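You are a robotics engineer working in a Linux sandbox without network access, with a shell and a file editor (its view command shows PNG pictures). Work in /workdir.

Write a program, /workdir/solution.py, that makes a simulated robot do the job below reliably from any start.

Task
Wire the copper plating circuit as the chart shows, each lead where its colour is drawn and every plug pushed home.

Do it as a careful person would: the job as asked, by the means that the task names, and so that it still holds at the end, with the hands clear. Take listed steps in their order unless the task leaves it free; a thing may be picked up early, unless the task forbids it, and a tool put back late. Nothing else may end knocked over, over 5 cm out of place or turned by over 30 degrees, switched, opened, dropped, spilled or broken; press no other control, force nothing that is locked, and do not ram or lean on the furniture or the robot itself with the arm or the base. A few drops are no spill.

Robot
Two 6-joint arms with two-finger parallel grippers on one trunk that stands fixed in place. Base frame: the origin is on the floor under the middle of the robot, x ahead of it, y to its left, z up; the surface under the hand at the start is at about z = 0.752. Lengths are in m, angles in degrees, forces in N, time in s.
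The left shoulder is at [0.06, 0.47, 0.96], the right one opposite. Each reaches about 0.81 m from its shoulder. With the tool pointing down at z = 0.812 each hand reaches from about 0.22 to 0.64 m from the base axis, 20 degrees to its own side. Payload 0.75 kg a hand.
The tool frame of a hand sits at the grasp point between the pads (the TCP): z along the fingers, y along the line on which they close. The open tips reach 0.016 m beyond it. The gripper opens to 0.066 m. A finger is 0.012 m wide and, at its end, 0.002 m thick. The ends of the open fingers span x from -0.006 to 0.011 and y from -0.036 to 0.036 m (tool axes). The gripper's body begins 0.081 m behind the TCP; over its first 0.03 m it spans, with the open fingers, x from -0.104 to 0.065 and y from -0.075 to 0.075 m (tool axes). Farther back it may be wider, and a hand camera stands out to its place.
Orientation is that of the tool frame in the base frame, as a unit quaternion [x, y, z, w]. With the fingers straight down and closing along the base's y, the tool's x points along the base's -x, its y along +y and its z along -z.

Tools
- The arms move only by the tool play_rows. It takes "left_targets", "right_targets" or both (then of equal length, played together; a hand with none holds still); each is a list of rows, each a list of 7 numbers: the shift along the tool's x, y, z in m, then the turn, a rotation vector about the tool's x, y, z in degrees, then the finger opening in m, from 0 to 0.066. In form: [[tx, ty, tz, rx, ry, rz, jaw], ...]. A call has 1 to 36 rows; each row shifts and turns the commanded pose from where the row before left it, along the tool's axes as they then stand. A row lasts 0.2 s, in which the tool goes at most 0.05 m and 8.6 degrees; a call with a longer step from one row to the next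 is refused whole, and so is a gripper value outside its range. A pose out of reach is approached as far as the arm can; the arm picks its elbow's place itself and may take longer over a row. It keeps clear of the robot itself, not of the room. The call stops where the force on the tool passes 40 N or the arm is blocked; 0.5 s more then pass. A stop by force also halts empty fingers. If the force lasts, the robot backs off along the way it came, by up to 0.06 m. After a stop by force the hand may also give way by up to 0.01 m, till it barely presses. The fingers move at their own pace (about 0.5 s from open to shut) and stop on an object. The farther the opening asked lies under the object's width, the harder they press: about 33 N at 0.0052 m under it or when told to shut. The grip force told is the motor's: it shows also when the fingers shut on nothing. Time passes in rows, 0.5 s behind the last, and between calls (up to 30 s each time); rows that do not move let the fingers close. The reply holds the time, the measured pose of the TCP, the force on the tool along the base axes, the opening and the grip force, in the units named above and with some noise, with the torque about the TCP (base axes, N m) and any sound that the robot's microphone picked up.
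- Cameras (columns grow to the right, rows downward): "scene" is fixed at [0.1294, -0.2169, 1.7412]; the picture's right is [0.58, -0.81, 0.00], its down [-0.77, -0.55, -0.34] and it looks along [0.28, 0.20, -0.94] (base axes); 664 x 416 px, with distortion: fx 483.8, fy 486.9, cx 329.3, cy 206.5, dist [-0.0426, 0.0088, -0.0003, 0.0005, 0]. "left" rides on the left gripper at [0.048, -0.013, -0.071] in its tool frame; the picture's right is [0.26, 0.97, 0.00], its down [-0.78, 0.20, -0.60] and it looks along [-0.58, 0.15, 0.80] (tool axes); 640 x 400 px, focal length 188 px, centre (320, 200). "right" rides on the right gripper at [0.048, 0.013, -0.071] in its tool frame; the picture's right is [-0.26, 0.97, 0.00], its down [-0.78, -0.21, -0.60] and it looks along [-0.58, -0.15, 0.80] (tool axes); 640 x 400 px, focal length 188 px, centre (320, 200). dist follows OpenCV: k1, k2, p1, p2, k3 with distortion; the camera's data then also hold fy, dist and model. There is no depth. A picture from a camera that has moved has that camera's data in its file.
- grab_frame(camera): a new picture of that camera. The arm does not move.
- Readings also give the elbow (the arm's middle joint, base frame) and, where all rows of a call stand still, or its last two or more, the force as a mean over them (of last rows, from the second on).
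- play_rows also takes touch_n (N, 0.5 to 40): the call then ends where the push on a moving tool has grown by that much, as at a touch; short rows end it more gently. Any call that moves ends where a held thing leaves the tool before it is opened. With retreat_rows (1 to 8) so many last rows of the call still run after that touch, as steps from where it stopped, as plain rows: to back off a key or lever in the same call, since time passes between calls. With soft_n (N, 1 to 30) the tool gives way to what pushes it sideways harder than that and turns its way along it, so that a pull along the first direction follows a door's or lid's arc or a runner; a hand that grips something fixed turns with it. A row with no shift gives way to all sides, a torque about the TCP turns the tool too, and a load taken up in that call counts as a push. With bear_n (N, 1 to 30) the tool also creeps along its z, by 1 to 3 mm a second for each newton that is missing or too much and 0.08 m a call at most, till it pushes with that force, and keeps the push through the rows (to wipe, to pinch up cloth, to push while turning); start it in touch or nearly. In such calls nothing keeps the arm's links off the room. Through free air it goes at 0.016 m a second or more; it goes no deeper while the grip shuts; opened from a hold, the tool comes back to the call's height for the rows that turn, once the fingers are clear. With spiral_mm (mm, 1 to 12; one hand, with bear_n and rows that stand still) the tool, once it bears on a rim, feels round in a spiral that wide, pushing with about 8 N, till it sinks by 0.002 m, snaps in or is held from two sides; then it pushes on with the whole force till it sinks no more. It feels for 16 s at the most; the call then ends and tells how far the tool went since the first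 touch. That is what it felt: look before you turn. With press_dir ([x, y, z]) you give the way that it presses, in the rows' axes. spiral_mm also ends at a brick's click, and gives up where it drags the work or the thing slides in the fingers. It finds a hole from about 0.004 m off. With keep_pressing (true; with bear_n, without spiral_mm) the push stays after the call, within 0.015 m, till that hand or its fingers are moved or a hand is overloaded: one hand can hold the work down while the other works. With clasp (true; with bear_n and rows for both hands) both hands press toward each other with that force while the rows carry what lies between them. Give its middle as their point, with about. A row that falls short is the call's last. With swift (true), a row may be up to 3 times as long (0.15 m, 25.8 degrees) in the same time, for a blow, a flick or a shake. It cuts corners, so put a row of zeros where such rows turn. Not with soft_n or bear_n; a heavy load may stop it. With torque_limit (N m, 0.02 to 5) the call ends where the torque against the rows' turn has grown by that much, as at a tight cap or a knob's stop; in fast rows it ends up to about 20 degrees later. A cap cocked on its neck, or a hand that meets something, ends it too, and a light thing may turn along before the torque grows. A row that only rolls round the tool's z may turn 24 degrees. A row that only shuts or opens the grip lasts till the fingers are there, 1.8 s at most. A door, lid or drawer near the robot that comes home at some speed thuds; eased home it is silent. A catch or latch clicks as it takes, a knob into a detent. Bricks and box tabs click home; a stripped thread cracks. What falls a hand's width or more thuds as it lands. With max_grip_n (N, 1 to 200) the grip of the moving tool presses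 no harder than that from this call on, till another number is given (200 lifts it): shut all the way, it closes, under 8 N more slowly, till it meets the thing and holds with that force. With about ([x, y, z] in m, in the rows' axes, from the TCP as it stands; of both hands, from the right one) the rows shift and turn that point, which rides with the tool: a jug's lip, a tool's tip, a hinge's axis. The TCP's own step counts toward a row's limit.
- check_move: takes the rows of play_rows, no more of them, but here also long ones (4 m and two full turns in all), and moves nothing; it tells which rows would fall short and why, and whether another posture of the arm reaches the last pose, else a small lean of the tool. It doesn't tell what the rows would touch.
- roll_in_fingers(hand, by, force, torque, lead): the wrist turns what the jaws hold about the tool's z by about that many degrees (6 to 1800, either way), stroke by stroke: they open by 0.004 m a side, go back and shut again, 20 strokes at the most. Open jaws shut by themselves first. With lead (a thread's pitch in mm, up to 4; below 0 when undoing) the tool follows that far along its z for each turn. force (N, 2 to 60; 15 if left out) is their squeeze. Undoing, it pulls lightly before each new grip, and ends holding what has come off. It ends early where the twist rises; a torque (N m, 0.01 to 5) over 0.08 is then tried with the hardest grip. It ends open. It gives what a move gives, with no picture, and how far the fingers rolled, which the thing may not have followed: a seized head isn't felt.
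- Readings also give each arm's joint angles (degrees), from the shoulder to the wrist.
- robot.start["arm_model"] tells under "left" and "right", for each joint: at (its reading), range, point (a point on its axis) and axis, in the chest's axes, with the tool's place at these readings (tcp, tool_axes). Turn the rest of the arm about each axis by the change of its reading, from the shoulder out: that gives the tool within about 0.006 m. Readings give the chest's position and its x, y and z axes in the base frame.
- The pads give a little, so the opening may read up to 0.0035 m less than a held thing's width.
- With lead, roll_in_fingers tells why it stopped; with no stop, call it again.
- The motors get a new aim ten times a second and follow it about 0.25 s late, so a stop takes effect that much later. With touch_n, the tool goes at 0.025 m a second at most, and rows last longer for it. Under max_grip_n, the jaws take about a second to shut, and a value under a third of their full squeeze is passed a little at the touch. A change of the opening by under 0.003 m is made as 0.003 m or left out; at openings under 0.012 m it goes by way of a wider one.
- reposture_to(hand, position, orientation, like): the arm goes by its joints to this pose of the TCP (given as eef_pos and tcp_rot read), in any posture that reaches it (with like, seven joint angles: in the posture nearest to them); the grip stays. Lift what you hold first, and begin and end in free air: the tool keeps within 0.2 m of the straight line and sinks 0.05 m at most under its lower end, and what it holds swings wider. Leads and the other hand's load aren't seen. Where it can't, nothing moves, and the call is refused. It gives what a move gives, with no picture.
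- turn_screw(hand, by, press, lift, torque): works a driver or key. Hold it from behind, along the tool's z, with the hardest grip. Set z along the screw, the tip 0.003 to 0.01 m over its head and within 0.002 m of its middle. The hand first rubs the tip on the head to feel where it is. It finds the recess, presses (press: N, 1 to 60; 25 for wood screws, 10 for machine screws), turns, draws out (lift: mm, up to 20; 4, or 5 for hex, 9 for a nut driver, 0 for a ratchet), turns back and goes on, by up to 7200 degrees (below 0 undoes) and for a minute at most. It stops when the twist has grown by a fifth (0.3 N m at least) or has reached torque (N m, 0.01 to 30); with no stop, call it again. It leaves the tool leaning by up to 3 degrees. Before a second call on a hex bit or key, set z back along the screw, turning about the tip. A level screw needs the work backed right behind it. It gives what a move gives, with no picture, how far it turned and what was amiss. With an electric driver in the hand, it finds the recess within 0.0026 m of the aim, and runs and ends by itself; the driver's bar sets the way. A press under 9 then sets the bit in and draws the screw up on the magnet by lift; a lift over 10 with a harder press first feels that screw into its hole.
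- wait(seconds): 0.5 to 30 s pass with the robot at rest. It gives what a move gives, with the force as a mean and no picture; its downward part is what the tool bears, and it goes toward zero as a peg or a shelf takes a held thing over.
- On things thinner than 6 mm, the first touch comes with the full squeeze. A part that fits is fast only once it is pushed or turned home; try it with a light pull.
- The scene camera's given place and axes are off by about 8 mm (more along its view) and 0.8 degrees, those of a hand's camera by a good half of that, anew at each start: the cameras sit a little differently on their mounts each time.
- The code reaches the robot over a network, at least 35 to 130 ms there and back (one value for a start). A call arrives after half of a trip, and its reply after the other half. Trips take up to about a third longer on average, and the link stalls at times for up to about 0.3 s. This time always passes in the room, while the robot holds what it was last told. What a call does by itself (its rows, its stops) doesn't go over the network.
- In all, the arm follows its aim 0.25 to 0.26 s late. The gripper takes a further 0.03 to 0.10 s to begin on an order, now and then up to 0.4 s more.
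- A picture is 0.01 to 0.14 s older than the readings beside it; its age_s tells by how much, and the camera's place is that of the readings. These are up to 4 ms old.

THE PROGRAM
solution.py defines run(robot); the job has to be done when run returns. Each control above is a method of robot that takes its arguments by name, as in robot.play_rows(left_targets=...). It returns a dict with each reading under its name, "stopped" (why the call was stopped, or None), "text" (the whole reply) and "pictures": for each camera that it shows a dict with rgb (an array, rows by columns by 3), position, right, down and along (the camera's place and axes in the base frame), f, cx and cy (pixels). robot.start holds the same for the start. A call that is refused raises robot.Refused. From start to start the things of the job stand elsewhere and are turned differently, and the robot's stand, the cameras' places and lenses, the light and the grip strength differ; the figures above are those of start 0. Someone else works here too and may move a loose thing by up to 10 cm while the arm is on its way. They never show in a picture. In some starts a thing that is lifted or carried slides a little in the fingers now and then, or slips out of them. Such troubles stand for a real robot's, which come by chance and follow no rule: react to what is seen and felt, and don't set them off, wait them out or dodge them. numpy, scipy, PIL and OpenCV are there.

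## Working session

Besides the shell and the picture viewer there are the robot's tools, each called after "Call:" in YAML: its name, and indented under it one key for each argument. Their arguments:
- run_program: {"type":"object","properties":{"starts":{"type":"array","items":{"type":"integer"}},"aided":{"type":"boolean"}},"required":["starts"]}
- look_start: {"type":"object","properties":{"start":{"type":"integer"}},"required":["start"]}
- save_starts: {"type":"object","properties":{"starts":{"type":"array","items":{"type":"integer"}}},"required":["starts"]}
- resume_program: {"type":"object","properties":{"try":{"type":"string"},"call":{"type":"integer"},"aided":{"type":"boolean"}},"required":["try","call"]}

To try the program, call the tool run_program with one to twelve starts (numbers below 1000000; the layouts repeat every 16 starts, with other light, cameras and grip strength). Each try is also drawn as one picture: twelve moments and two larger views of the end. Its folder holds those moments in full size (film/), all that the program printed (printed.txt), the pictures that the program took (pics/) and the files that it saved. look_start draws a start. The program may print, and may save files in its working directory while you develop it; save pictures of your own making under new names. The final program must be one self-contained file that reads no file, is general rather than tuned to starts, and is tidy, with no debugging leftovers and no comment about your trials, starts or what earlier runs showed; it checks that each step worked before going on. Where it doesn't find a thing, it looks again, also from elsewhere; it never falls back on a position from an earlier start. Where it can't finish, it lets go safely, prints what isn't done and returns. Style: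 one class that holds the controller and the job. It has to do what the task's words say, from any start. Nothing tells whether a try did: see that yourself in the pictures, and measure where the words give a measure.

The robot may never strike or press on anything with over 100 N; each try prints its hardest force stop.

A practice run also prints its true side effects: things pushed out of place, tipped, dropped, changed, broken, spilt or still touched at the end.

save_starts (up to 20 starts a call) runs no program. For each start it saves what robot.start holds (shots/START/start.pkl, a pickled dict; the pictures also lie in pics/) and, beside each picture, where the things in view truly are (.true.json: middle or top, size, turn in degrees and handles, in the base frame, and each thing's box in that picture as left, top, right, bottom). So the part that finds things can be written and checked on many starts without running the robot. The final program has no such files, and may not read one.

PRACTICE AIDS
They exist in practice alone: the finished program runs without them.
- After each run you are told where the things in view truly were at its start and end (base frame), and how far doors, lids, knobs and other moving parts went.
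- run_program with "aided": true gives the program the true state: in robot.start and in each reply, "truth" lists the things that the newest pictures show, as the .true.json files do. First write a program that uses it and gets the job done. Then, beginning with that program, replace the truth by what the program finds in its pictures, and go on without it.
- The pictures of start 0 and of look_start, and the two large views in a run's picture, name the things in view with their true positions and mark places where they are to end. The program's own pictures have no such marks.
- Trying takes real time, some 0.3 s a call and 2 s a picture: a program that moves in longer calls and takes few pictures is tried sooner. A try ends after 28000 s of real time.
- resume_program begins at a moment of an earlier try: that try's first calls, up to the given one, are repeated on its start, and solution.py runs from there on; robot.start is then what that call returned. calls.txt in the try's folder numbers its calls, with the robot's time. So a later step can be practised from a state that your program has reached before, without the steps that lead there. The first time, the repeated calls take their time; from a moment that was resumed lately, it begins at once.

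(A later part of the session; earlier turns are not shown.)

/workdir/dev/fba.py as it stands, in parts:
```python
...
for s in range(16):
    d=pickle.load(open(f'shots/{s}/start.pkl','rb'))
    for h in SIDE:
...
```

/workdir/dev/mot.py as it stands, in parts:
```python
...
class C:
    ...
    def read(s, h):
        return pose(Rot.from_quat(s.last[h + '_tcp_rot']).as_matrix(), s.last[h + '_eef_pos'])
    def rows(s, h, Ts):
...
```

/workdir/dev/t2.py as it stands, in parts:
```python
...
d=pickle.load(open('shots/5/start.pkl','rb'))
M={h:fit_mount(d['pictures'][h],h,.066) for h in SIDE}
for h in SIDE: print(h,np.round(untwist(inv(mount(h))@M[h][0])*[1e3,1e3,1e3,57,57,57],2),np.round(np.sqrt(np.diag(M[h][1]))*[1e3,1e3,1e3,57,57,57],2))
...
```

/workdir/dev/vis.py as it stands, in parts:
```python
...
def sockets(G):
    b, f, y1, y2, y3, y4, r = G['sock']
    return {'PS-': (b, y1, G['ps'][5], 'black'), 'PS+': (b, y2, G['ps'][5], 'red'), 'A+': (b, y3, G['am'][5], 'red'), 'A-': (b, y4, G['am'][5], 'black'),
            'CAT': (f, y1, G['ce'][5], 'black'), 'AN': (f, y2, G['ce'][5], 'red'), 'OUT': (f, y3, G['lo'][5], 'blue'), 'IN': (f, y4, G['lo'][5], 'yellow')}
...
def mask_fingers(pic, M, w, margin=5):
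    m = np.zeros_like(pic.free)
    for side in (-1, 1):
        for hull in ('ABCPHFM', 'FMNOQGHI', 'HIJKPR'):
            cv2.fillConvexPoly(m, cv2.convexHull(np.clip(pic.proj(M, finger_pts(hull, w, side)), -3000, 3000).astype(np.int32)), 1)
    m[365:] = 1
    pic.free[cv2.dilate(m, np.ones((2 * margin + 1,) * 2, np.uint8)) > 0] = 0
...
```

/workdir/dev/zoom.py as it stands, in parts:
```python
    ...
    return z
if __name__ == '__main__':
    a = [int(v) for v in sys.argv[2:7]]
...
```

View /workdir/view/a.png

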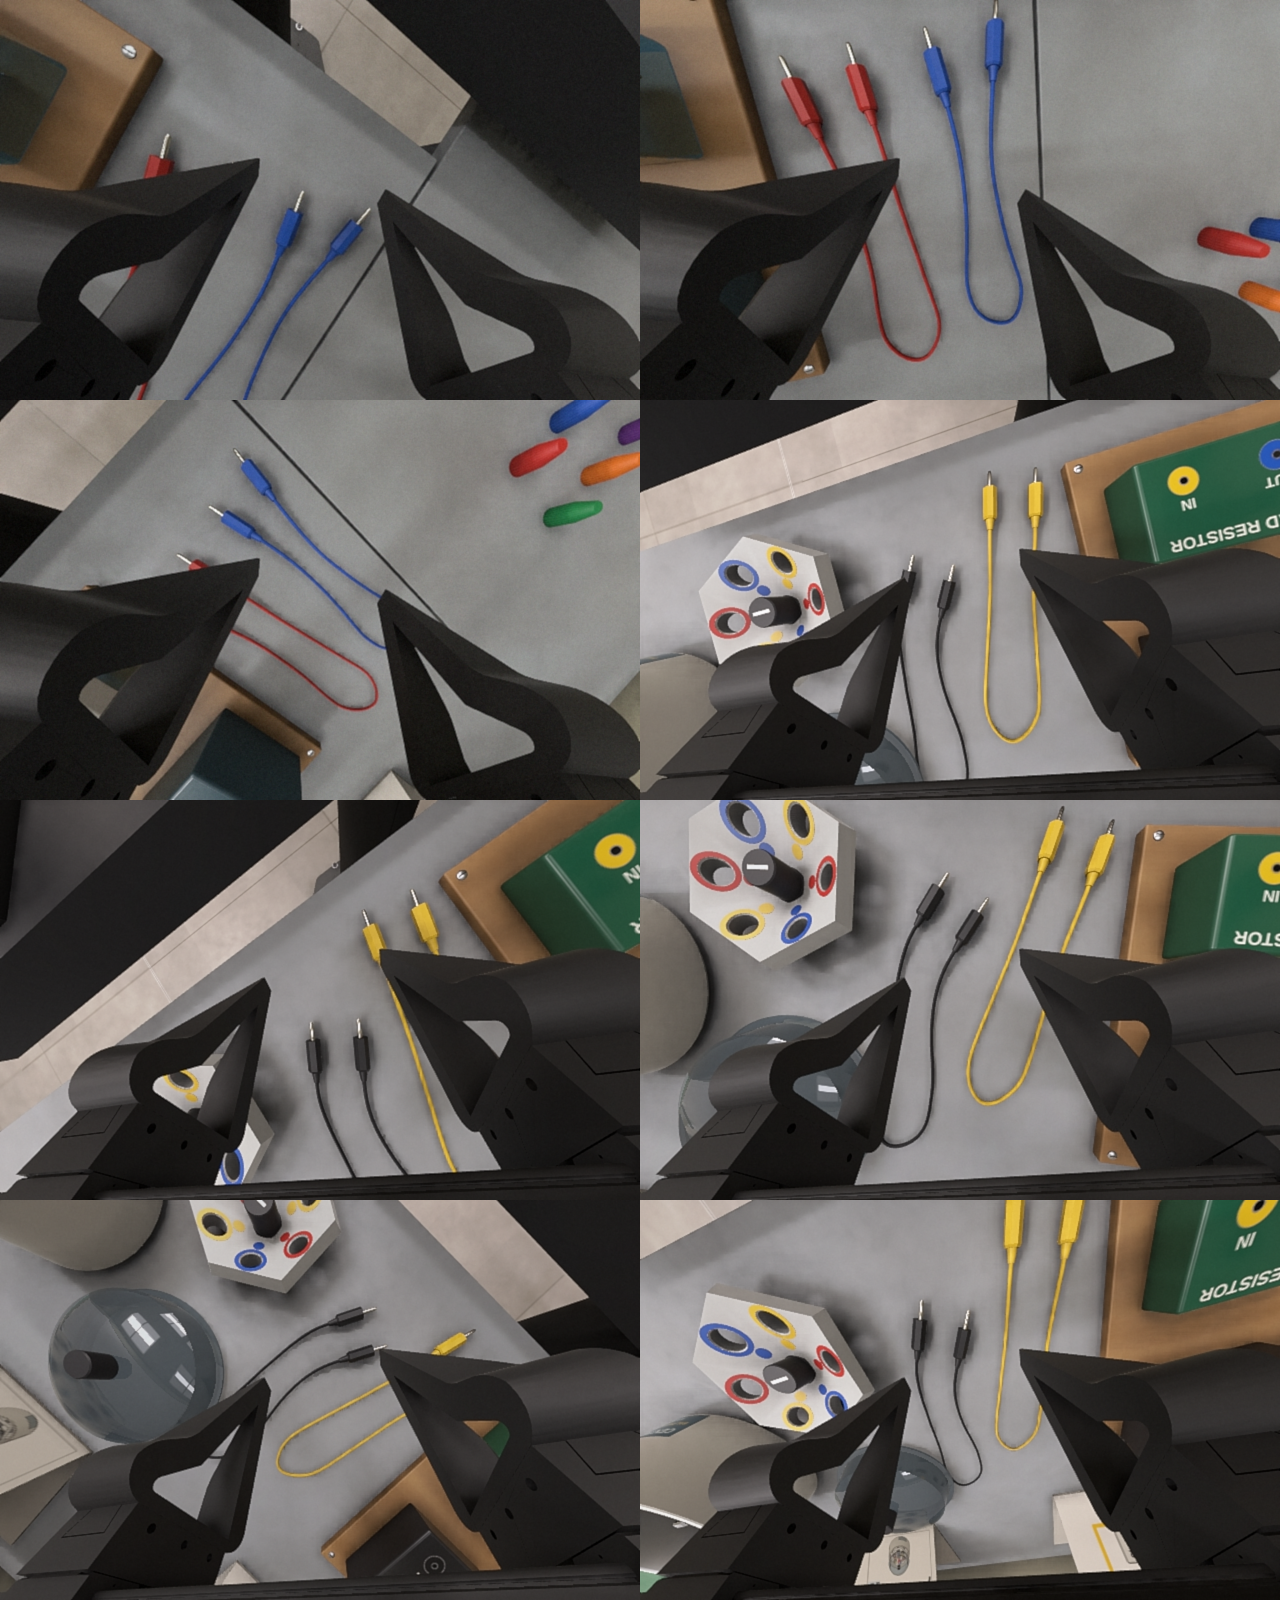

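View /workdir/view/z.png

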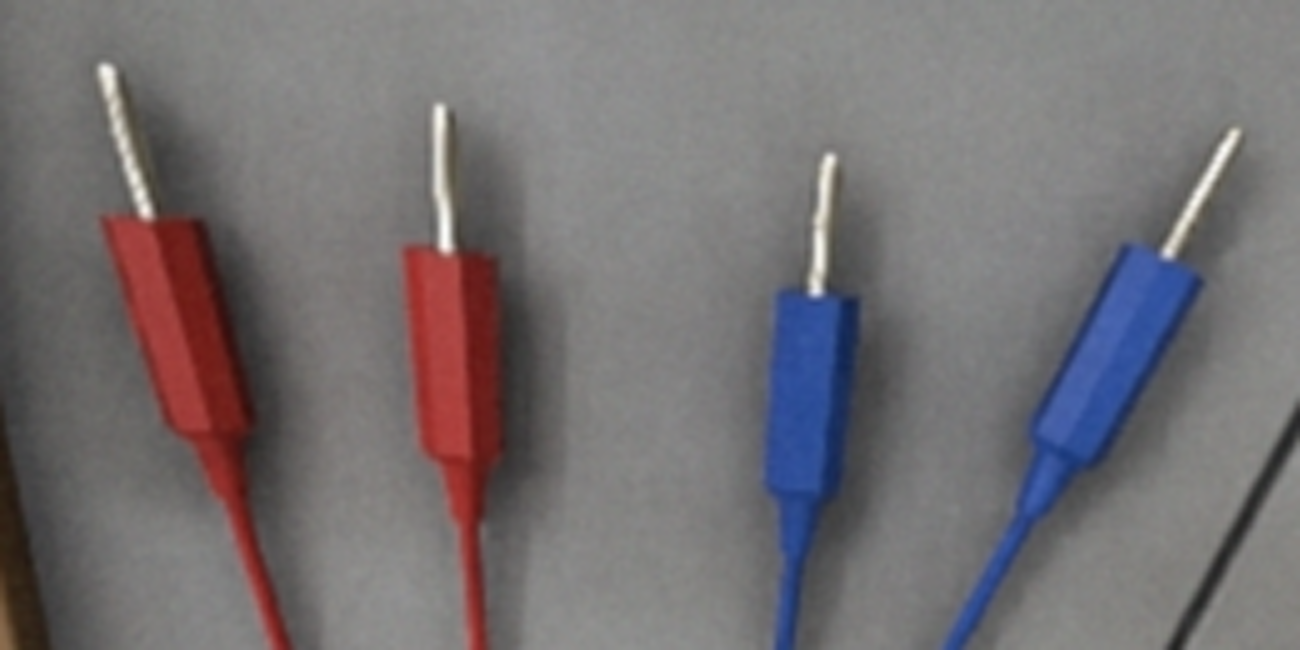

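```bash
mkdir -p /workdir/dev/src; cd /workdir/dev/src; cat > a_geometry.py <<'E'
"""Wires the copper plating circuit with the robot's two arms.

The job is planned in the board's frame: its origin lies on the table under the middle of the board, x points away from
the robot, y to the left and z up. Lengths are in metres, joint angles in degrees.
"""
from types import SimpleNamespace

import cv2
import numpy as np
from numpy.linalg import inv, norm
from scipy.spatial.transform import Rotation

MM = 0.001
UP = np.array([0.0, 0.0, 1.0])

# The board and what is mounted on it: x from, x to, y from, y to, z from, z to.
BLOCKS = {name: np.reshape(span, (3, 2)).T * MM for name, span in dict(
    board=(-149.8, 149.8, -165.3, 165.3, 0, 9.6),
    supply=(24.9, 134.9, 15.9, 144.7, 9.6, 80.0),
    ammeter=(25.3, 134.6, -140.0, -25.4, 9.6, 54.0),
    lid=(-114.9, -39.2, 22.0, 138.3, 51.5, 72.9),
    tank=(-111.9, -42.2, 25.0, 135.3, 9.6, 51.5),
    load=(-114.4, -39.7, -140.6, -25.2, 9.6, 45.0),
    dial=(79.4, 118.4, -127.8, -38.2, 54.0, 54.2)).items()}
# Their colours, top and sides.
PAINT = dict(table=((150, 153, 160),) * 2, board=((170, 128, 88), (110, 78, 50)), supply=((55, 88, 108), (36, 60, 74)),
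             ammeter=((52, 52, 58), (28, 27, 29)), lid=((230, 233, 235), (160, 160, 160)), tank=((85, 100, 88),) * 2,
             load=((45, 112, 78), (26, 70, 46)), dial=((232, 235, 235),) * 2)
COLOURS = dict(red=(205, 55, 55), yellow=(225, 200, 60), blue=(60, 100, 210), black=(42, 42, 46))
SOCKETS = {name: np.array(place) * MM for name, place in {
    'supply -': (47.4, 110.2, 80.0), 'supply +': (47.4, 51.7, 80.0),
    'ammeter +': (47.4, -53.8, 54.0), 'ammeter -': (47.4, -111.9, 54.0),
    'cathode': (-92.8, 110.2, 72.9), 'anode': (-92.8, 51.7, 72.9),
    'load out': (-92.8, -53.8, 45.0), 'load in': (-92.8, -111.9, 45.0)}.items()}
SOCKET_COLOURS = dict(zip(SOCKETS, ('black', 'red', 'red', 'black', 'black', 'red', 'blue', 'yellow')))
SOCKET_RADIUS = 9.6 * MM
CHART = dict(red=('ammeter +', 'supply +'), yellow=('ammeter -', 'load in'),
             black=('supply -', 'cathode'), blue=('load out', 'anode'))

# A plug's place is the middle of its body's front face; its axis points from there along the pin.
PIN, BODY, RELIEF, RADIUS = 18 * MM, 30 * MM, 9 * MM, 6.4 * MM

SIDE = dict(left=1, right=-1)
UPPER_ARM, FOREARM, HAND = np.array([0.0596, 0.0, 0.3]), 0.3, 0.1998
JOINT_LOW = np.array([-170, -95, 18, -165, 12, -168])
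JOINT_HIGH = np.array([170, 65, 160, 165, 121, 168])
WIDE = 0.066
# Corners of a finger in the tool frame, with y counted from its pad.
FINGER = {name: np.array(place) * MM for name, place in dict(
    A=(8.5, 0.7, 16.3), B=(-1.2, 0.2, 14.7), C=(-25.6, 6.8, -53.5), M=(18.8, 25.2, -36.6), F=(19.3, 5.6, -40),
    N=(24.3, 27.6, -43.7), O=(22.2, 26.8, -57.7), Q=(25.4, 6.3, -46.8), G=(21.8, 7.7, -58), H=(18.6, 7.7, -59.5),
    I=(18.5, 26.8, -59.3), J=(18, 7.9, -71.5), K=(18.2, 27, -71.3), P=(-18.7, 7.8, -60), R=(-18.7, 7.8, -90)).items()}


# ---------------------------------------------------------------- poses and kinematics

def unit(v):
    return v / (norm(v, axis=-1, keepdims=True) + 1e-12)


def pose(rotation, position):
    frame = np.eye(4)
    frame[:3, :3], frame[:3, 3] = rotation, position
    return frame


def apply(frame, points):
    return np.asarray(points) @ frame[:3, :3].T + frame[:3, 3]


def shifted(frame, by):
    return pose(frame[:3, :3], frame[:3, 3] + by)


def twist(v):
    return pose(Rotation.from_rotvec(v[3:]).as_matrix(), v[:3])


def untwist(frame):
    return np.r_[frame[:3, 3], Rotation.from_matrix(frame[:3, :3]).as_rotvec()]


def turn(axis, degrees):
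    c, s = np.cos(np.radians(degrees)), np.sin(np.radians(degrees))
    return np.array({'x': [[1, 0, 0], [0, c, -s], [0, s, c]], 'y': [[c, 0, s], [0, 1, 0], [-s, 0, c]],
                     'z': [[c, -s, 0], [s, c, 0], [0, 0, 1]]}[axis])


def pointing(yaw, pitch):
    """The tool pointing down, then tilted away from the robot by pitch and turned about the vertical by yaw."""
    return turn('z', yaw) @ turn('y', 180 - pitch)


def shoulder(hand):
    return np.array([0.06, 0.47 * SIDE[hand], 0.96])


def forward(hand, q):
    """The tool's pose in the base frame at the joint angles q."""
    upper = turn('z', q[0]) @ turn('y', q[1])
    fore = upper @ turn('y', q[2])
    tool = fore @ turn('z', q[3]) @ turn('y', q[4]) @ turn('z', q[5])
    return pose(tool, shoulder(hand) + upper @ UPPER_ARM + FOREARM * fore[:, 2] + HAND * tool[:, 2])


def inverse(hand, tool):
    """The elbow-up joint angles for a tool pose in the base frame; out of reach the arm is stretched toward it."""
    wrist = tool[:3, 3] - HAND * tool[:3, 2] - shoulder(hand)
    upper, bend = norm(UPPER_ARM), np.arctan2(UPPER_ARM[0], UPPER_ARM[2])
    elbow = np.arccos(np.clip((wrist @ wrist - upper ** 2 - FOREARM ** 2) / (2 * upper * FOREARM), -1, 1))
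    lift = np.arctan2(norm(wrist[:2]), wrist[2]) - np.arctan2(FOREARM * np.sin(elbow), upper + FOREARM * np.cos(elbow))
    q = np.degrees([np.arctan2(wrist[1], wrist[0]), lift - bend, elbow + bend])
    m = (turn('z', q[0]) @ turn('y', q[1] + q[2])).T @ tool[:3, :3]
    return np.r_[q, np.degrees([np.arctan2(m[1, 2], m[0, 2]), np.arccos(np.clip(m[2, 2], -1, 1)),
                                np.arctan2(m[2, 1], -m[2, 0])])]


def joint_margin(q):
    return min((q - JOINT_LOW).min(), (JOINT_HIGH - q).min())


def nominal_mount(hand):
    s = SIDE[hand]
    axes = np.array([[0.2563 * s, 0.9666, 0], [-0.7760, 0.2058 * s, -0.5962], [-0.5763, 0.1528 * s, 0.8028]]).T
    return pose(Rotation.from_matrix(axes).as_matrix(), [0.048, -0.0126 * s, -0.0712])


def finger_points(names, width, side):
    return (np.array([FINGER[name] for name in names]) + [0, width / 2, 0]) * [1, side, 1]

E
cat > b_vision.py <<'E'

# ---------------------------------------------------------------- pictures and edge fitting

# Brightness, red against green, yellow against blue.
OPPONENT = np.array([[0.35, 0.35, 0.35], [1.0, -1.0, 0.0], [0.5, 0.5, -1.0]], np.float32)


def blurred(image, sigma):
    return cv2.GaussianBlur(image, (0, 0), sigma).reshape(image.shape)


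def make_view(picture):
    """A hand camera's picture, ready for fitting; `free` marks the pixels that show the room."""
    rgb = picture['rgb'].astype(np.float32)
    free = np.zeros(rgb.shape[:2], np.uint8)
    free[3:-3, 3:-3] = 1
    return SimpleNamespace(rgb=rgb, image=blurred(rgb @ OPPONENT.T, 0.6), free=free, f=picture['f'],
                           centre=np.array([picture['cx'], picture['cy']]) - 0.5, camera=np.eye(4))


def project(view, camera, points):
    local = (points - camera[:3, 3]) @ camera[:3, :3]
    return local[..., :2] / np.maximum(local[..., 2:], 2 * MM) * view.f + view.centre


def project_many(view, camera, twists, points):
    """The points as seen from the camera after each of the twists."""
    local = (points - camera[:3, 3]) @ camera[:3, :3]
    local = (local[None] - twists[:, None, :3]) @ Rotation.from_rotvec(twists[:, 3:]).as_matrix()
    return project(view, np.eye(4), local)


def project_edges(view, camera, points, tangents):
    """Pixels and unit normals of edge points."""
    pixels = project(view, camera, points)
    return pixels, unit(project(view, camera, points + tangents * 1e-4) - pixels)[:, ::-1] * [1, -1]


def rays(view, camera, pixels):
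    return np.concatenate([(pixels - view.centre) / view.f, np.ones(pixels.shape[:-1] + (1,))], -1) @ camera[:3, :3].T


def sample(image, pixels, mode=cv2.INTER_LINEAR):
    flat = np.clip(pixels, -50, 2000).astype(np.float32).reshape(-1, 2)
    grid = np.concatenate([flat, np.zeros((1024 - len(flat) % 1024, 2), np.float32)]).reshape(-1, 1024, 2)
    values = cv2.remap(image, grid, None, mode).reshape((-1,) + image.shape[2:])
    return values[:len(flat)].reshape(pixels.shape[:-1] + image.shape[2:])


def is_free(view, pixels):
    return sample(view.free, pixels, cv2.INTER_NEAREST) > 0


def mask_fingers(view, mount, width):
    hidden = np.zeros_like(view.free)
    for side in (-1, 1):
        for part in ('ABCPHFM', 'FMNOQGHI', 'HIJKPR'):
            corners = np.clip(project(view, mount, finger_points(part, width, side)), -3000, 3000)
            cv2.fillConvexPoly(hidden, cv2.convexHull(np.round(corners).astype(np.int32)), 1)
    hidden[-40:] = 1
    view.free[cv2.dilate(hidden, np.ones((7, 7), np.uint8)) > 0] = 0


def edge_response(step, contrast):
    """How strongly a step in colour agrees with the expected one."""
    return np.maximum((step * unit(contrast)).sum(-1), 0) ** 3 / ((step * step).sum(-1) + 1e-6)


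def find_edges(view, image, pixels, normals, contrast, reach):
    """Offset along each normal to the best nearby edge, and a weight that is zero where there is none."""
    offsets = np.arange(-reach - 1.5, reach + 1.51, 0.5)
    line = pixels[:, None] + normals[:, None] * offsets[:, None]
    beside = 0.7 * normals[:, None, ::-1] * [1, -1]
    profile = (sample(image, line + beside) + sample(image, line - beside)) / 2
    response = edge_response(profile[:, 4:] - profile[:, :-4], contrast[:, None]) * is_free(view, line[:, 2:-2])
    before, here, after, offsets = response[:, :-2], response[:, 1:-1], response[:, 2:], offsets[3:-3]
    strength = here / (here + 0.15 * norm(contrast, axis=1)[:, None] + 3)
    strength *= (here >= before) & (here > after) & (before > 0) & (after > 0) & (strength > 0.3)
    best = np.arange(len(pixels)), (strength * np.exp(-0.5 * (offsets / reach) ** 2)).argmax(1)
    vertex = (after[best] - before[best]) / np.maximum(2 * here[best] - before[best] - after[best], 1e-6)
    return offsets[best[1]] + 0.25 * np.clip(vertex, -1, 1), strength[best]


def align(parts, v, reaches, noise):
    """Fits parameters v, which have a standard normal prior, so that outlines lie on edges.

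    Each part is (view, image, outline, contrast), where outline(v) gives pixels and normals. Returns v, how well each
    point sits on an edge, and the covariance of v.
    """
    steps = np.eye(len(v)) * 1e-3
    for reach in reaches:
        found = []
        for view, image, outline, contrast in parts:
            pixels, normals = outline(v)
            slopes = np.stack([((outline(v + step)[0] - pixels) * normals).sum(1) * 1e3 for step in steps], 1)
            found.append((*find_edges(view, image, pixels, normals, contrast, reach), slopes))
        offsets, strength, slopes = map(np.concatenate, zip(*found))
        change, scale = np.zeros(len(v)), max(reach / 3, 0.5)
        for _ in range(4):
            weights = strength / (1 + ((offsets - slopes @ change) / scale) ** 2) ** 2 / (2 * noise * scale) ** 2
            covariance = inv(slopes.T @ (slopes * weights[:, None]) + np.eye(len(v)))
            change = covariance @ (slopes.T @ (weights * offsets) - v)
        v = v + change
    return v, strength * np.exp(-0.5 * ((offsets - slopes @ change) / 0.7) ** 2), covariance


def search(view, image, pixels_of, normals, contrast, size):
    """A few distinct starting values for align, from a random search that narrows as the picture sharpens."""
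    random = np.random.default_rng(0)
    trials = np.r_[np.zeros((1, size)), random.normal(size=(1500, size))]
    for blur, scatter in ((5, 0.35), (3.5, 0.2), (2, 0)):
        soft, pixels = blurred(image, 0.7 * blur), pixels_of(trials)
        response = edge_response(sample(soft, pixels + normals * blur) - sample(soft, pixels - normals * blur), contrast)
        score = np.where(is_free(view, pixels), response / (response + 0.3 * norm(contrast, axis=1) + 3), 0.2).mean(1)
        trials = trials[np.argsort(0.002 * (trials ** 2).sum(1) - score)]
        if scatter:
            trials = np.r_[trials[:25], np.repeat(trials[:25], 20, 0) + random.normal(size=(500, size)) * scatter]
    starts = []
    for v in trials[:60]:
        if len(starts) < 4 and all(norm(v - other) > 0.7 for other in starts):
            starts.append(v)
    return starts


def fit_mount(view, hand, width):
    """The camera's true place on the hand, from the outline of the fingers: pose, its spread and the fit's quality."""
    points, tangents = [], []
    for side in (-1, 1):
        for edge, first, last, count in (('MA', 0.3, 0.93, 14), ('AB', 0.3, 0.7, 4), ('BC', 0.06, 0.93, 30)):
            a, b = finger_points(edge, width, side)
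            points += [a + (b - a) * share for share in np.linspace(first, last, count)]
            tangents += [unit(a - b) * side] * count
    points, tangents, contrast = np.array(points), np.array(tangents), np.full((len(points), 1), 100.0)
    mount, spread, image = nominal_mount(hand), np.diag([0.005] * 3 + [0.006] * 3), view.image[..., :1].copy()
    part = (view, image, lambda v: project_edges(view, mount @ twist(spread @ v), points, tangents), contrast)
    starts = search(view, image, lambda trials: project_many(view, mount, trials @ spread.T, points),
                    part[2](np.zeros(6))[1], contrast, 6)
    v, fit, covariance = max((align([part], v, (6, 4, 3, 2, 2), 1.0) for v in starts), key=lambda f: f[1].sum())
    return mount @ twist(spread @ v), spread @ np.linalg.cholesky(covariance), fit.mean()


# ---------------------------------------------------------------- the board in a picture

def cast(eye, directions):
    """Depth and colour of the bare board and table along rays."""
    directions = np.where(np.abs(directions) < 1e-9, 1e-9, directions)
    depth = np.where(directions[:, 2] < 0, -eye[2] / directions[:, 2], 9.0)
    colour = np.tile(np.array(PAINT['table'][0], float), (len(directions), 1))
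    for name, block in BLOCKS.items():
        crossings = (block[:, None] - eye) / directions
        near = crossings.min(0)
        entry = near.max(1)
        hit = (entry < crossings.max(0).min(1)) & (entry > 0) & (entry < depth)
        depth[hit] = entry[hit]
        colour[hit] = np.where(near[hit].argmax(1)[:, None] == 2, *PAINT[name])
    points = eye + directions * depth[:, None]
    for name, place in SOCKETS.items():
        colour[norm(points - place, axis=1) < SOCKET_RADIUS] = COLOURS[SOCKET_COLOURS[name]]
    return depth, colour


def board_edges():
    """Points and tangents along the edges of the blocks and round the sockets."""
    points, tangents = [], []
    for name, (low, high) in BLOCKS.items():
        corners = [(low[0], low[1]), (high[0], low[1]), (high[0], high[1]), (low[0], high[1])]
        for a, b in zip(corners, corners[1:] + corners[:1]) if name != 'tank' else ():
            lines = [((*a, high[2]), (*b, high[2]), 5 * MM)]
            if name != 'dial':
                lines += [((*a, low[2]), (*b, low[2]), 10 * MM), ((*a, low[2]), (*a, high[2]), 7 * MM)]
            for first, last, gap in lines:
                span = np.subtract(last, first)
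                count = int(norm(span) / gap)
                points += [first + span * share for share in (np.arange(count) + 1) / (count + 1)]
                tangents += [unit(span)] * count
    for place in SOCKETS.values():
        for angle in np.arange(32) * np.pi / 16:
            points.append(place + SOCKET_RADIUS * np.array([np.cos(angle), np.sin(angle), 0]))
            tangents.append([-np.sin(angle), np.cos(angle), 0])
    return np.array(points), np.array(tangents)


EDGE_POINTS, EDGE_TANGENTS = board_edges()


def visible_edges(view, camera):
    """The board's edge points that this camera should see, with the step in colour across each."""
    pixels, normals = project_edges(view, camera, EDGE_POINTS, EDGE_TANGENTS)
    eye = camera[:3, 3]
    depth = (EDGE_POINTS - eye) @ camera[:3, 2]
    seen = np.flatnonzero((depth > 0.02) & is_free(view, pixels))
    seen = seen[np.sort(np.unique(np.round(pixels[seen] / 2.5), axis=0, return_index=True)[1])]
    seen = seen[cast(eye, rays(view, camera, pixels[seen]))[0] > depth[seen] - 2 * MM]
    a, b, c, d = (cast(eye, rays(view, camera, pixels[seen] + normals[seen] * by))[1] for by in (-1.5, -0.3, 0.3, 1.5))
    contrast = (c - b) @ OPPONENT.T
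    clear = (norm(contrast, axis=1) > 22) & (a == b).all(1) & (c == d).all(1)
    return EDGE_POINTS[seen[clear]], EDGE_TANGENTS[seen[clear]], contrast[clear]


def fit_board(view, camera, spread):
    """Corrects a camera pose, whose twist has the given spread, by the board's edges; None if too few are in view."""
    points, tangents, contrast = visible_edges(view, camera)
    if len(points) < 60:
        return None
    some = slice(None, None, len(points) // 220 + 1)
    starts = search(view, view.image, lambda trials: project_many(view, camera, 1.3 * trials @ spread.T, points[some]),
                    project_edges(view, camera, points[some], tangents[some])[1], contrast[some], 6)
    fits = []
    for v in [np.zeros(6)] + [1.3 * start for start in starts]:
        for reaches in ((7, 5, 4), (3, 2, 2)):
            points, tangents, contrast = visible_edges(view, camera @ twist(spread @ v))
            if len(points) < 60:
                break
            part = (view, view.image,
                    lambda u: project_edges(view, camera @ twist(spread @ u), points, tangents), contrast)
            v, fit, covariance = align([part], v, reaches, 1.5)
        else:
            fits.append(SimpleNamespace(twist=spread @ v, covariance=spread @ covariance @ spread.T, quality=fit.mean(),
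                                        count=len(fit), surprise=v @ v, score=fit.sum() - 0.2 * len(fit) - v @ v))
    return max(fits, key=lambda f: f.score, default=None)

E
cat > c_plugs.py <<'E'

# ---------------------------------------------------------------- plugs in a picture

def colour_maps(view, colour):
    """How surely each pixel has a lead's colour, and an image in which that colour is bright."""
    r, g, b = np.moveaxis(blurred(view.rgb, 0.6), -1, 0)
    if colour == 'black':
        brightest = np.maximum(np.maximum(r, g), b)
        light = np.percentile(brightest[view.free > 0], 70)
        chroma = brightest - np.minimum(np.minimum(r, g), b)
        return np.clip((0.72 - (brightest + 1.5 * chroma) / light) / 0.3, 0, 1), (-(r + g + b) / 3 * 150 / light)[..., None]
    share, image = {'red': ((r - np.maximum(g, b)) / (r + 15) - 0.42, r - 1.3 * g),
                    'yellow': ((np.minimum(r, g) - b) / (g + 15) - 0.47, (r + g) / 2 - 1.4 * b),
                    'blue': ((b - np.maximum(r, g)) / (b + 15) - 0.3, b - (r + g) / 2)}[colour]
    return np.clip(0.5 + share / 0.2, 0, 1), image[..., None]


def plug_template():
    """Points along and across a plug, with positive weights where its colour is and negative ones where it is not."""
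    body = [(s, t, 1 / 15) for s in (-3, -9, -15, -21, -27) for t in (-3.8, 0, 3.8)]
    tail = [(s, 0, 0.3 / 3) for s in (-33, -36, -39)]
    flanks = [(s, t, -0.8 / 10) for s in (-3, -9, -15, -21, -27) for t in (-10, 10)]
    ends = [(s, t, -0.5 / 9) for s, t in ((4, -4.5), (4, 4.5), (9, -4.5), (9, 4.5), (5, 0), (10, 0), (22, 0), (-37, -6), (-37, 6))]
    along, across, weights = np.array(body + tail + flanks + ends).T
    return along * MM, across * MM, weights


def plug_likeness(view, member, places, axes):
    """How well plugs at these poses fit the colour map: 1.3 at the most, and less for what is hidden."""
    along, across, weights = plug_template()
    sideways = unit(np.cross(axes, view.camera[:3, 3] - places))
    points = places[..., None, :] + along[:, None] * axes[..., None, :] + across[:, None] * sideways[..., None, :]
    pixels = project(view, view.camera, points)
    return np.where(is_free(view, pixels), sample(member, pixels), 0.4) @ weights


def plug_outline(eye, place, axis):
    """Points and tangents of the outline of a plug's body and strain relief, as seen from the eye."""
    ahead = (eye - place) @ axis
    toward = eye - place - ahead * axis
    distance, toward = norm(toward), unit(toward)
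    sideways = np.cross(axis, toward)
    along = np.r_[np.linspace(-2 * MM, 2 * MM - BODY, 12), -BODY - np.array([0.45, 0.7, 0.95]) * RELIEF][:, None]
    radius = np.r_[[RADIUS] * 12, np.array([2.8, 2.5, 2.2]) * MM][:, None]
    lean = np.minimum(radius / distance, 0.9)
    points = [place + along * axis + radius * (side * np.sqrt(1 - lean ** 2) * sideways + lean * toward) for side in (-1, 1)]
    tangents = [np.tile(axis * side, (len(along), 1)) for side in (-1, 1)]
    for end, sign, angles in ((0, 1, (-55, -42, -30, 30, 42, 55)), (-BODY, -1, (-58, -48, 48, 58))):
        half = -1 if (ahead - end) * sign > 0 else 1
        angle = np.radians(angles)[:, None]
        points.append(place + end * axis + RADIUS * (half * np.cos(angle) * toward + np.sin(angle) * sideways))
        tangents.append(-sign * (np.cos(angle) * sideways - half * np.sin(angle) * toward))
    return np.concatenate(points), np.concatenate(tangents)


def fit_plug(views, colour, place, axis, normal, spread, reaches=(5, 3, 2, 2)):
    """Refines a plug's pose in one or more views.

    The spread is that of the body's middle along the axis, across it and along the normal, then that of the axis toward
    the last two directions.
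    """
    across = unit(np.cross(normal, axis))
    basis = np.array([axis, across, np.cross(axis, across)])

    def placed(v):
        moved = unit(axis + (v * spread)[3:] @ basis[1:])
        return place + (moved - axis) * BODY / 2 + (v * spread)[:3] @ basis, moved

    def part(view):
        def outline(v):
            return project_edges(view, view.camera, *plug_outline(view.camera[:3, 3], *placed(v)))
        return view, colour_maps(view, colour)[1], outline, np.full((40, 1), 90.0)

    parts = [part(view) for view in views]
    v, fit, covariance = align(parts, np.zeros(5), reaches, 1.0)
    shown = np.concatenate([is_free(view, outline(v)[0]) for view, _, outline, _ in parts])
    place, axis = placed(v)
    return SimpleNamespace(colour=colour, place=place, axis=axis, quality=fit.sum() / max(shown.sum(), 8),
                           shown=shown.mean(), doubt=np.sqrt(np.diag(covariance)) * spread)


def find_plugs(view, colour):
    """The plugs of one colour that lie in this view, on the table or on the board, the likeliest first."""
    member = colour_maps(view, colour)[0]
    thickness = cv2.distanceTransform(((member > 0.5) & (view.free > 0)).astype(np.uint8), cv2.DIST_L2, 3)
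    rows, columns = np.nonzero((thickness >= 1.3) & (thickness >= cv2.dilate(thickness, np.ones((3, 3))) - 0.5))
    eye, directions = view.camera[:3, 3], rays(view, view.camera, np.c_[columns, rows].astype(float))
    depth = cast(eye, directions)[0]
    floor = eye[2] + directions[:, 2] * depth
    depth = (floor + RADIUS - eye[2]) / np.minimum(directions[:, 2], -1e-3)
    middles = eye + directions * depth[:, None]
    radius = thickness[rows, columns] * depth / view.f
    middles = middles[(radius > 3.2 * MM) & (radius < 12 * MM) & (norm(middles - eye, axis=1) < 0.45)]
    middles = middles[np.unique(np.round(middles / (2 * MM)), axis=0, return_index=True)[1]]
    middles = middles[::len(middles) // 1500 + 1]
    angles = np.radians(np.arange(0, 360, 10))
    axes = np.c_[np.cos(angles), np.sin(angles), 0 * angles]
    likeness = plug_likeness(view, member, middles[:, None] + axes * BODY / 2, axes[None])
    plugs = []
    while len(plugs) < 4 and likeness.size and likeness.max() > 0.6:
        i, j = np.unravel_index(likeness.argmax(), likeness.shape)
        plug = fit_plug([view], colour, middles[i] + axes[j] * BODY / 2, axes[j], UP, np.array([4e-3, 3e-3, 1.5e-3, 0.15, 0.03]))
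        plug.likeness = plug_likeness(view, member, plug.place, plug.axis)
        plugs.append(plug)
        gap = middles - (plug.place - plug.axis * BODY / 2)
        likeness[(np.abs(gap @ plug.axis) < BODY) & (norm(np.cross(gap, plug.axis), axis=1) < 9 * MM)] = likeness[i] = 0
    return plugs

E
cat a_geometry.py b_vision.py c_plugs.py > ../job.py; cd /workdir
cat > dev/t4.py <<'E'
import sys,pickle,time,json; sys.path.insert(0,'dev')
from job import *
def overlay(view,plugs,k=2):
    im=view.rgb.astype(np.uint8).copy(); im[view.free==0]=im[view.free==0]//2+np.uint8([60,0,60])
    im=cv2.resize(im,None,fx=k,fy=k,interpolation=cv2.INTER_CUBIC)
    for p in plugs:
        uv=project(view,view.camera,np.r_[plug_outline(view.camera[:3,3],p.place,p.axis)[0],[p.place+PIN*p.axis]])
        for u in uv: cv2.circle(im,tuple(np.round((u+.5)*k-.5).astype(int)),1,(0,255,0),-1)
        cv2.putText(im,'%s %.2f %.2f'%(p.colour[:3],getattr(p,'likeness',0),p.quality),tuple(np.round(uv[-1]*k).astype(int)),0,.45,(255,0,255),1)
    return im
if __name__=='__main__':
  ims=[]
  for s in range(16):
    d=pickle.load(open(f'shots/{s}/start.pkl','rb'))
    for h in SIDE:
        t=time.time();view=make_view(d['pictures'][h]);M,S,q=fit_mount(view,h,.066);mask_fingers(view,M,.066)
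        tool=pose(Rotation.from_quat(d[h+'_tcp_rot']).as_matrix(),d[h+'_eef_pos'])
        fits=[]
        for y in (-.18,-.09,0,.09):
            cam=inv(pose(np.eye(3),[.44,y,.74]))@tool@M
            R=cam[:3,:3].T;C=np.diag([.01]*3+[.045]*3)**2;C[:3,:3]+=R@np.diag([.03,.035,0])**2@R.T
            f=fit_board(view,cam,np.linalg.cholesky(C))
            if f: f.camera=cam@twist(f.twist);fits.append(f)
        f=max(fits,key=lambda f:f.score);view.camera=f.camera;t1=time.time()
        plugs=[p for c in COLOURS for p in find_plugs(view,c)]
        print(s,h,'%.2f q %.2f n %d'%(q,f.quality,f.count),[round(g.quality,2) for g in fits],np.round((tool@M@inv(f.camera))[:3,3],3),'%.1f %.1f s'%(t1-t,time.time()-t1),[(p.colour,round(p.likeness,2),round(p.quality,2)) for p in plugs])
        ims.append(overlay(view,plugs)[:560])
  for k in range(4): cv2.imwrite(f'view/a{k}.png',np.vstack([np.hstack(ims[k*8+i*2:k*8+i*2+2]) for i in range(4)])[:,:,::-1])
E
python3 dev/t4.py | sed 's/np.float64//g'
```

```text
0 left 0.71 q 0.61 n 362 [(0.6), (0.61), (0.61), (0.6)] [ 0.411 -0.059  0.743] 0.7 0.1 s [('red', (0.92), (0.5)), ('blue', (1.17), (0.64)), ('blue', (1.05), (0.62)), ('black', (1.21), (0.34)), ('black', (1.18), (0.39)), ('black', (1.03), (0.37)), ('black', (0.82), (0.2))]
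0 right 0.74 q 0.59 n 508 [(0.59), (0.59), (0.59), (0.59)] [ 0.438 -0.057  0.742] 0.8 0.1 s [('yellow', (0.61), (0.42)), ('yellow', (0.56), (0.42)), ('black', (1.02), (0.46)), ('black', (0.96), (0.53)), ('black', (0.88), (0.25)), ('black', (0.92), (0.26))]
1 left 0.73 q 0.58 n 450 [(0.58), (0.58), (0.58), (0.18)] [ 0.456 -0.125  0.752] 0.8 0.1 s [('red', (1.18), (0.73)), ('red', (1.15), (0.73)), ('blue', (1.28), (0.65)), ('blue', (1.24), (0.65)), ('black', (1.03), (0.28)), ('black', (0.98), (0.19)), ('black', (0.94), (0.31)), ('black', (0.81), (0.2))]
1 right 0.70 q 0.69 n 449 [(0.69), (0.7), (0.7), (0.6)] [ 0.457 -0.093  0.74 ] 0.8 0.1 s [('yellow', (0.63), (0.5)), ('black', (1.16), (0.37)), ('black', (1.12), (0.42)), ('black', (1.07), (0.49)), ('black', (1.07), (0.32))]
2 left 0.75 q 0.62 n 424 [(0.62), (0.62), (0.62), (0.61)] [ 0.462 -0.021  0.749] 0.8 0.1 s [('red', (1.24), (0.63)), ('red', (1.09), (0.61)), ('red', (0.61), (0.44)), ('blue', (1.11), (0.64)), ('blue', (1.03), (0.64)), ('black', (1.21), (0.46)), ('black', (1.16), (0.47)), ('black', (0.93), (0.32)), ('black', (0.84), (0.34))]
2 right 0.69 q 0.58 n 449 [(0.32), (0.58), (0.58), (0.58)] [ 0.475 -0.037  0.727] 0.8 0.1 s [('yellow', (0.79), (0.57)), ('yellow', (0.78), (0.5)), ('black', (1.07), (0.62)), ('black', (0.97), (0.56)), ('black', (0.95), (0.14)), ('black', (1.01), (0.29))]
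3 left 0.70 q 0.48 n 523 [(0.48), (0.48), (0.48), (0.49)] [ 0.422 -0.057  0.745] 0.8 0.1 s [('red', (1.25), (0.7)), ('red', (1.22), (0.64)), ('blue', (1.08), (0.63)), ('blue', (1.03), (0.64)), ('black', (1.22), (0.32)), ('black', (1.18), (0.35)), ('black', (0.94), (0.27)), ('black', (0.86), (0.21))]
3 right 0.66 q 0.61 n 554 [(0.61), (0.61), (0.61), (0.61)] [ 0.428 -0.063  0.74 ] 0.8 0.1 s [('yellow', (0.87), (0.66)), ('yellow', (0.81), (0.67)), ('black', (1.02), (0.53)), ('black', (0.96), (0.54)), ('black', (0.81), (0.28)), ('black', (0.92), (0.17))]
4 left 0.76 q 0.50 n 397 [(0.5), (0.5), (0.5), (0.5)] [ 0.425 -0.051  0.743] 0.7 0.1 s [('red', (1.27), (0.71)), ('red', (1.22), (0.69)), ('blue', (1.29), (0.59)), ('blue', (1.28), (0.6)), ('black', (1.0), (0.29)), ('black', (0.97), (0.2)), ('black', (0.88), (0.26)), ('black', (0.68), (0.19))]
4 right 0.69 q 0.60 n 446 [(0.6), (0.6), (0.6), (0.6)] [ 0.407 -0.05   0.743] 0.7 0.1 s [('yellow', (0.55), (0.42)), ('yellow', (0.51), (0.42)), ('black', (1.05), (0.33)), ('black', (1.09), (0.52)), ('black', (1.08), (0.38)), ('black', (1.02), (0.38))]
5 left 0.68 q 0.55 n 571 [(0.55), (0.55), (0.55), (0.55)] [0.407 0.003 0.74 ] 0.8 0.1 s [('red', (1.23), (0.66)), ('red', (1.23), (0.69)), ('red', (0.62), (0.3)), ('blue', (1.19), (0.59)), ('blue', (1.14), (0.61)), ('black', (1.23), (0.47)), ('black', (1.16), (0.42)), ('black', (1.04), (0.18)), ('black', (0.78), (0.28))]
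5 right 0.69 q 0.60 n 501 [(0.59), (0.6), (0.6), (0.6)] [0.443 0.009 0.746] 0.8 0.1 s [('yellow', (1.01), (0.71)), ('yellow', (0.93), (0.7)), ('black', (1.04), (0.58)), ('black', (0.91), (0.6)), ('black', (0.94), (0.31)), ('black', (0.87), (0.22))]
6 left 0.71 q 0.52 n 441 [(0.53), (0.52), (0.52), (0.52)] [ 0.465 -0.107  0.746] 0.8 0.1 s [('red', (0.98), (0.62)), ('red', (1.04), (0.61)), ('blue', (1.25), (0.63)), ('blue', (1.16), (0.62)), ('black', (0.96), (0.26)), ('black', (0.91), (0.18)), ('black', (0.99), (0.23)), ('black', (0.83), (0.11))]
6 right 0.77 q 0.66 n 578 [(0.66), (0.66), (0.66), (0.12)] [ 0.479 -0.094  0.748] 0.8 0.1 s [('yellow', (0.87), (0.69)), ('yellow', (0.76), (0.66)), ('black', (1.03), (0.51)), ('black', (1.06), (0.43)), ('black', (0.98), (0.47)), ('black', (0.88), (0.52))]
7 left 0.71 q 0.62 n 416 [(0.62), (0.62), (0.62), (0.62)] [ 0.416 -0.118  0.748] 0.7 0.1 s [('red', (1.05), (0.62)), ('red', (1.04), (0.61)), ('blue', (1.24), (0.67)), ('blue', (1.22), (0.66)), ('black', (1.16), (0.24)), ('black', (1.17), (0.26)), ('black', (0.9), (0.29)), ('black', (0.75), (0.18))]
7 right 0.68 q 0.52 n 564 [(0.51), (0.52), (0.52), (0.12)] [ 0.425 -0.125  0.738] 0.7 0.1 s [('black', (1.02), (0.44)), ('black', (0.71), (0.34)), ('black', (0.7), (0.25)), ('black', (0.73), (0.21))]
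8 left 0.74 q 0.64 n 416 [(0.64), (0.64), (0.64), (0.64)] [0.471 0.004 0.745] 0.7 0.1 s [('red', (1.26), (0.7)), ('red', (1.24), (0.71)), ('red', (0.61), (0.4)), ('black', (1.08), (0.21)), ('black', (1.06), (0.24)), ('black', (0.91), (0.3)), ('black', (0.74), (0.39))]
8 right 0.72 q 0.63 n 459 [(0.15), (0.63), (0.63), (0.63)] [0.455 0.012 0.743] 0.8 0.1 s [('red', (0.69), (0.48)), ('yellow', (0.56), (0.37)), ('yellow', (0.61), (0.67)), ('black', (0.99), (0.62)), ('black', (1.05), (0.44)), ('black', (0.99), (0.5)), ('black', (0.92), (0.13))]
9 left 0.67 q 0.52 n 414 [(0.16), (0.5), (0.51), (0.52)] [0.445 0.041 0.74 ] 0.7 0.1 s [('red', (0.9), (0.5)), ('black', (1.1), (0.18)), ('black', (0.94), (0.32)), ('black', (1.0), (0.32)), ('black', (0.85), (0.26))]
9 right 0.61 q 0.69 n 474 [(0.15), (0.69), (0.69), (0.69)] [0.468 0.053 0.742] 0.8 0.1 s [('red', (0.63), (0.3)), ('yellow', (0.91), (0.69)), ('yellow', (0.93), (0.68)), ('black', (1.08), (0.53)), ('black', (1.0), (0.4)), ('black', (1.0), (0.52)), ('black', (0.94), (0.61))]
10 left 0.74 q 0.62 n 437 [(0.62), (0.62), (0.62), (0.61)] [ 0.382 -0.108  0.737] 0.7 0.1 s [('red', (1.06), (0.69)), ('red', (1.13), (0.66)), ('blue', (1.25), (0.62)), ('blue', (1.25), (0.57)), ('black', (1.13), (0.32)), ('black', (1.12), (0.3)), ('black', (0.91), (0.29)), ('black', (0.89), (0.2))]
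10 right 0.74 q 0.64 n 532 [(0.64), (0.64), (0.64), (0.6)] [ 0.406 -0.102  0.739] 0.8 0.1 s [('black', (0.79), (0.36)), ('black', (0.7), (0.38)), ('black', (0.69), (0.38)), ('black', (0.8), (0.21))]
11 left 0.78 q 0.57 n 473 [(0.58), (0.57), (0.57), (0.57)] [ 0.438 -0.055  0.746] 0.7 0.1 s [('red', (1.28), (0.73)), ('red', (1.29), (0.73)), ('blue', (1.15), (0.66)), ('blue', (0.93), (0.59)), ('black', (1.19), (0.28)), ('black', (1.11), (0.24)), ('black', (0.9), (0.26)), ('black', (0.89), (0.43))]
11 right 0.73 q 0.62 n 459 [(0.62), (0.62), (0.63), (0.62)] [ 0.415 -0.046  0.743] 0.7 0.1 s [('red', (0.63), (0.42)), ('red', (0.62), (0.28)), ('black', (1.04), (0.66)), ('black', (1.04), (0.47)), ('black', (0.88), (0.62)), ('black', (0.86), (0.38))]
12 left 0.71 q 0.53 n 448 [(0.53), (0.53), (0.53), (0.07)] [ 0.406 -0.14   0.738] 0.7 0.1 s [('red', (1.29), (0.75)), ('red', (1.3), (0.74)), ('blue', (1.24), (0.67)), ('blue', (1.2), (0.66)), ('black', (0.81), (0.21)), ('black', (0.68), (0.19)), ('black', (0.83), (0.17)), ('black', (0.72), (0.11))]
12 right 0.77 q 0.65 n 526 [(0.66), (0.65), (0.64), (0.2)] [ 0.423 -0.161  0.738] 0.7 0.1 s [('yellow', (0.74), (0.75)), ('yellow', (0.63), (0.71)), ('black', (1.03), (0.36)), ('black', (0.95), (0.4)), ('black', (0.91), (0.52)), ('black', (0.83), (0.37))]
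13 left 0.74 q 0.58 n 429 [(0.58), (0.58), (0.58), (0.09)] [ 0.429 -0.147  0.744] 0.7 0.1 s [('red', (1.04), (0.61)), ('red', (1.01), (0.69)), ('blue', (1.24), (0.64)), ('blue', (1.22), (0.63)), ('black', (1.1), (0.28)), ('black', (1.16), (0.18)), ('black', (0.87), (0.31)), ('black', (0.81), (0.04))]
13 right 0.78 q 0.54 n 319 [(0.53), (0.54), (0.53), (0.2)] [ 0.421 -0.143  0.746] 0.6 0.1 s [('yellow', (0.87), (0.74)), ('yellow', (0.83), (0.7)), ('black', (1.07), (0.37)), ('black', (0.95), (0.19)), ('black', (0.79), (0.3)), ('black', (0.73), (0.26))]
14 left 0.80 q 0.57 n 545 [(0.57), (0.57), (0.56), (0.09)] [ 0.418 -0.153  0.745] 0.8 0.1 s [('red', (1.26), (0.79)), ('red', (1.26), (0.76)), ('blue', (1.09), (0.68)), ('blue', (1.09), (0.7)), ('black', (1.0), (0.26)), ('black', (0.97), (0.31)), ('black', (0.88), (0.24)), ('black', (0.77), (0.25))]
14 right 0.69 q 0.59 n 562 [(0.59), (0.59), (0.59), (0.08)] [ 0.419 -0.169  0.737] 0.8 0.1 s [('yellow', (0.71), (0.39)), ('yellow', (0.73), (0.45)), ('black', (0.92), (0.6)), ('black', (1.0), (0.47)), ('black', (0.95), (0.25)), ('black', (0.93), (0.62))]
15 left 0.77 q 0.65 n 374 [(0.64), (0.65), (0.65), (0.65)] [ 0.437 -0.051  0.747] 0.7 0.1 s [('red', (0.93), (0.65)), ('red', (0.88), (0.63)), ('blue', (1.23), (0.64)), ('blue', (1.23), (0.65)), ('black', (1.19), (0.49)), ('black', (1.07), (0.45)), ('black', (0.81), (0.34)), ('black', (0.73), (0.25))]
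15 right 0.71 q 0.68 n 572 [(0.68), (0.68), (0.68), (0.68)] [ 0.415 -0.039  0.744] 0.8 0.1 s [('red', (0.66), (0.35)), ('yellow', (0.79), (0.69)), ('yellow', (0.76), (0.53)), ('black', (1.1), (0.55)), ('black', (1.07), (0.58)), ('black', (0.98), (0.41)), ('black', (0.96), (0.31))]
```

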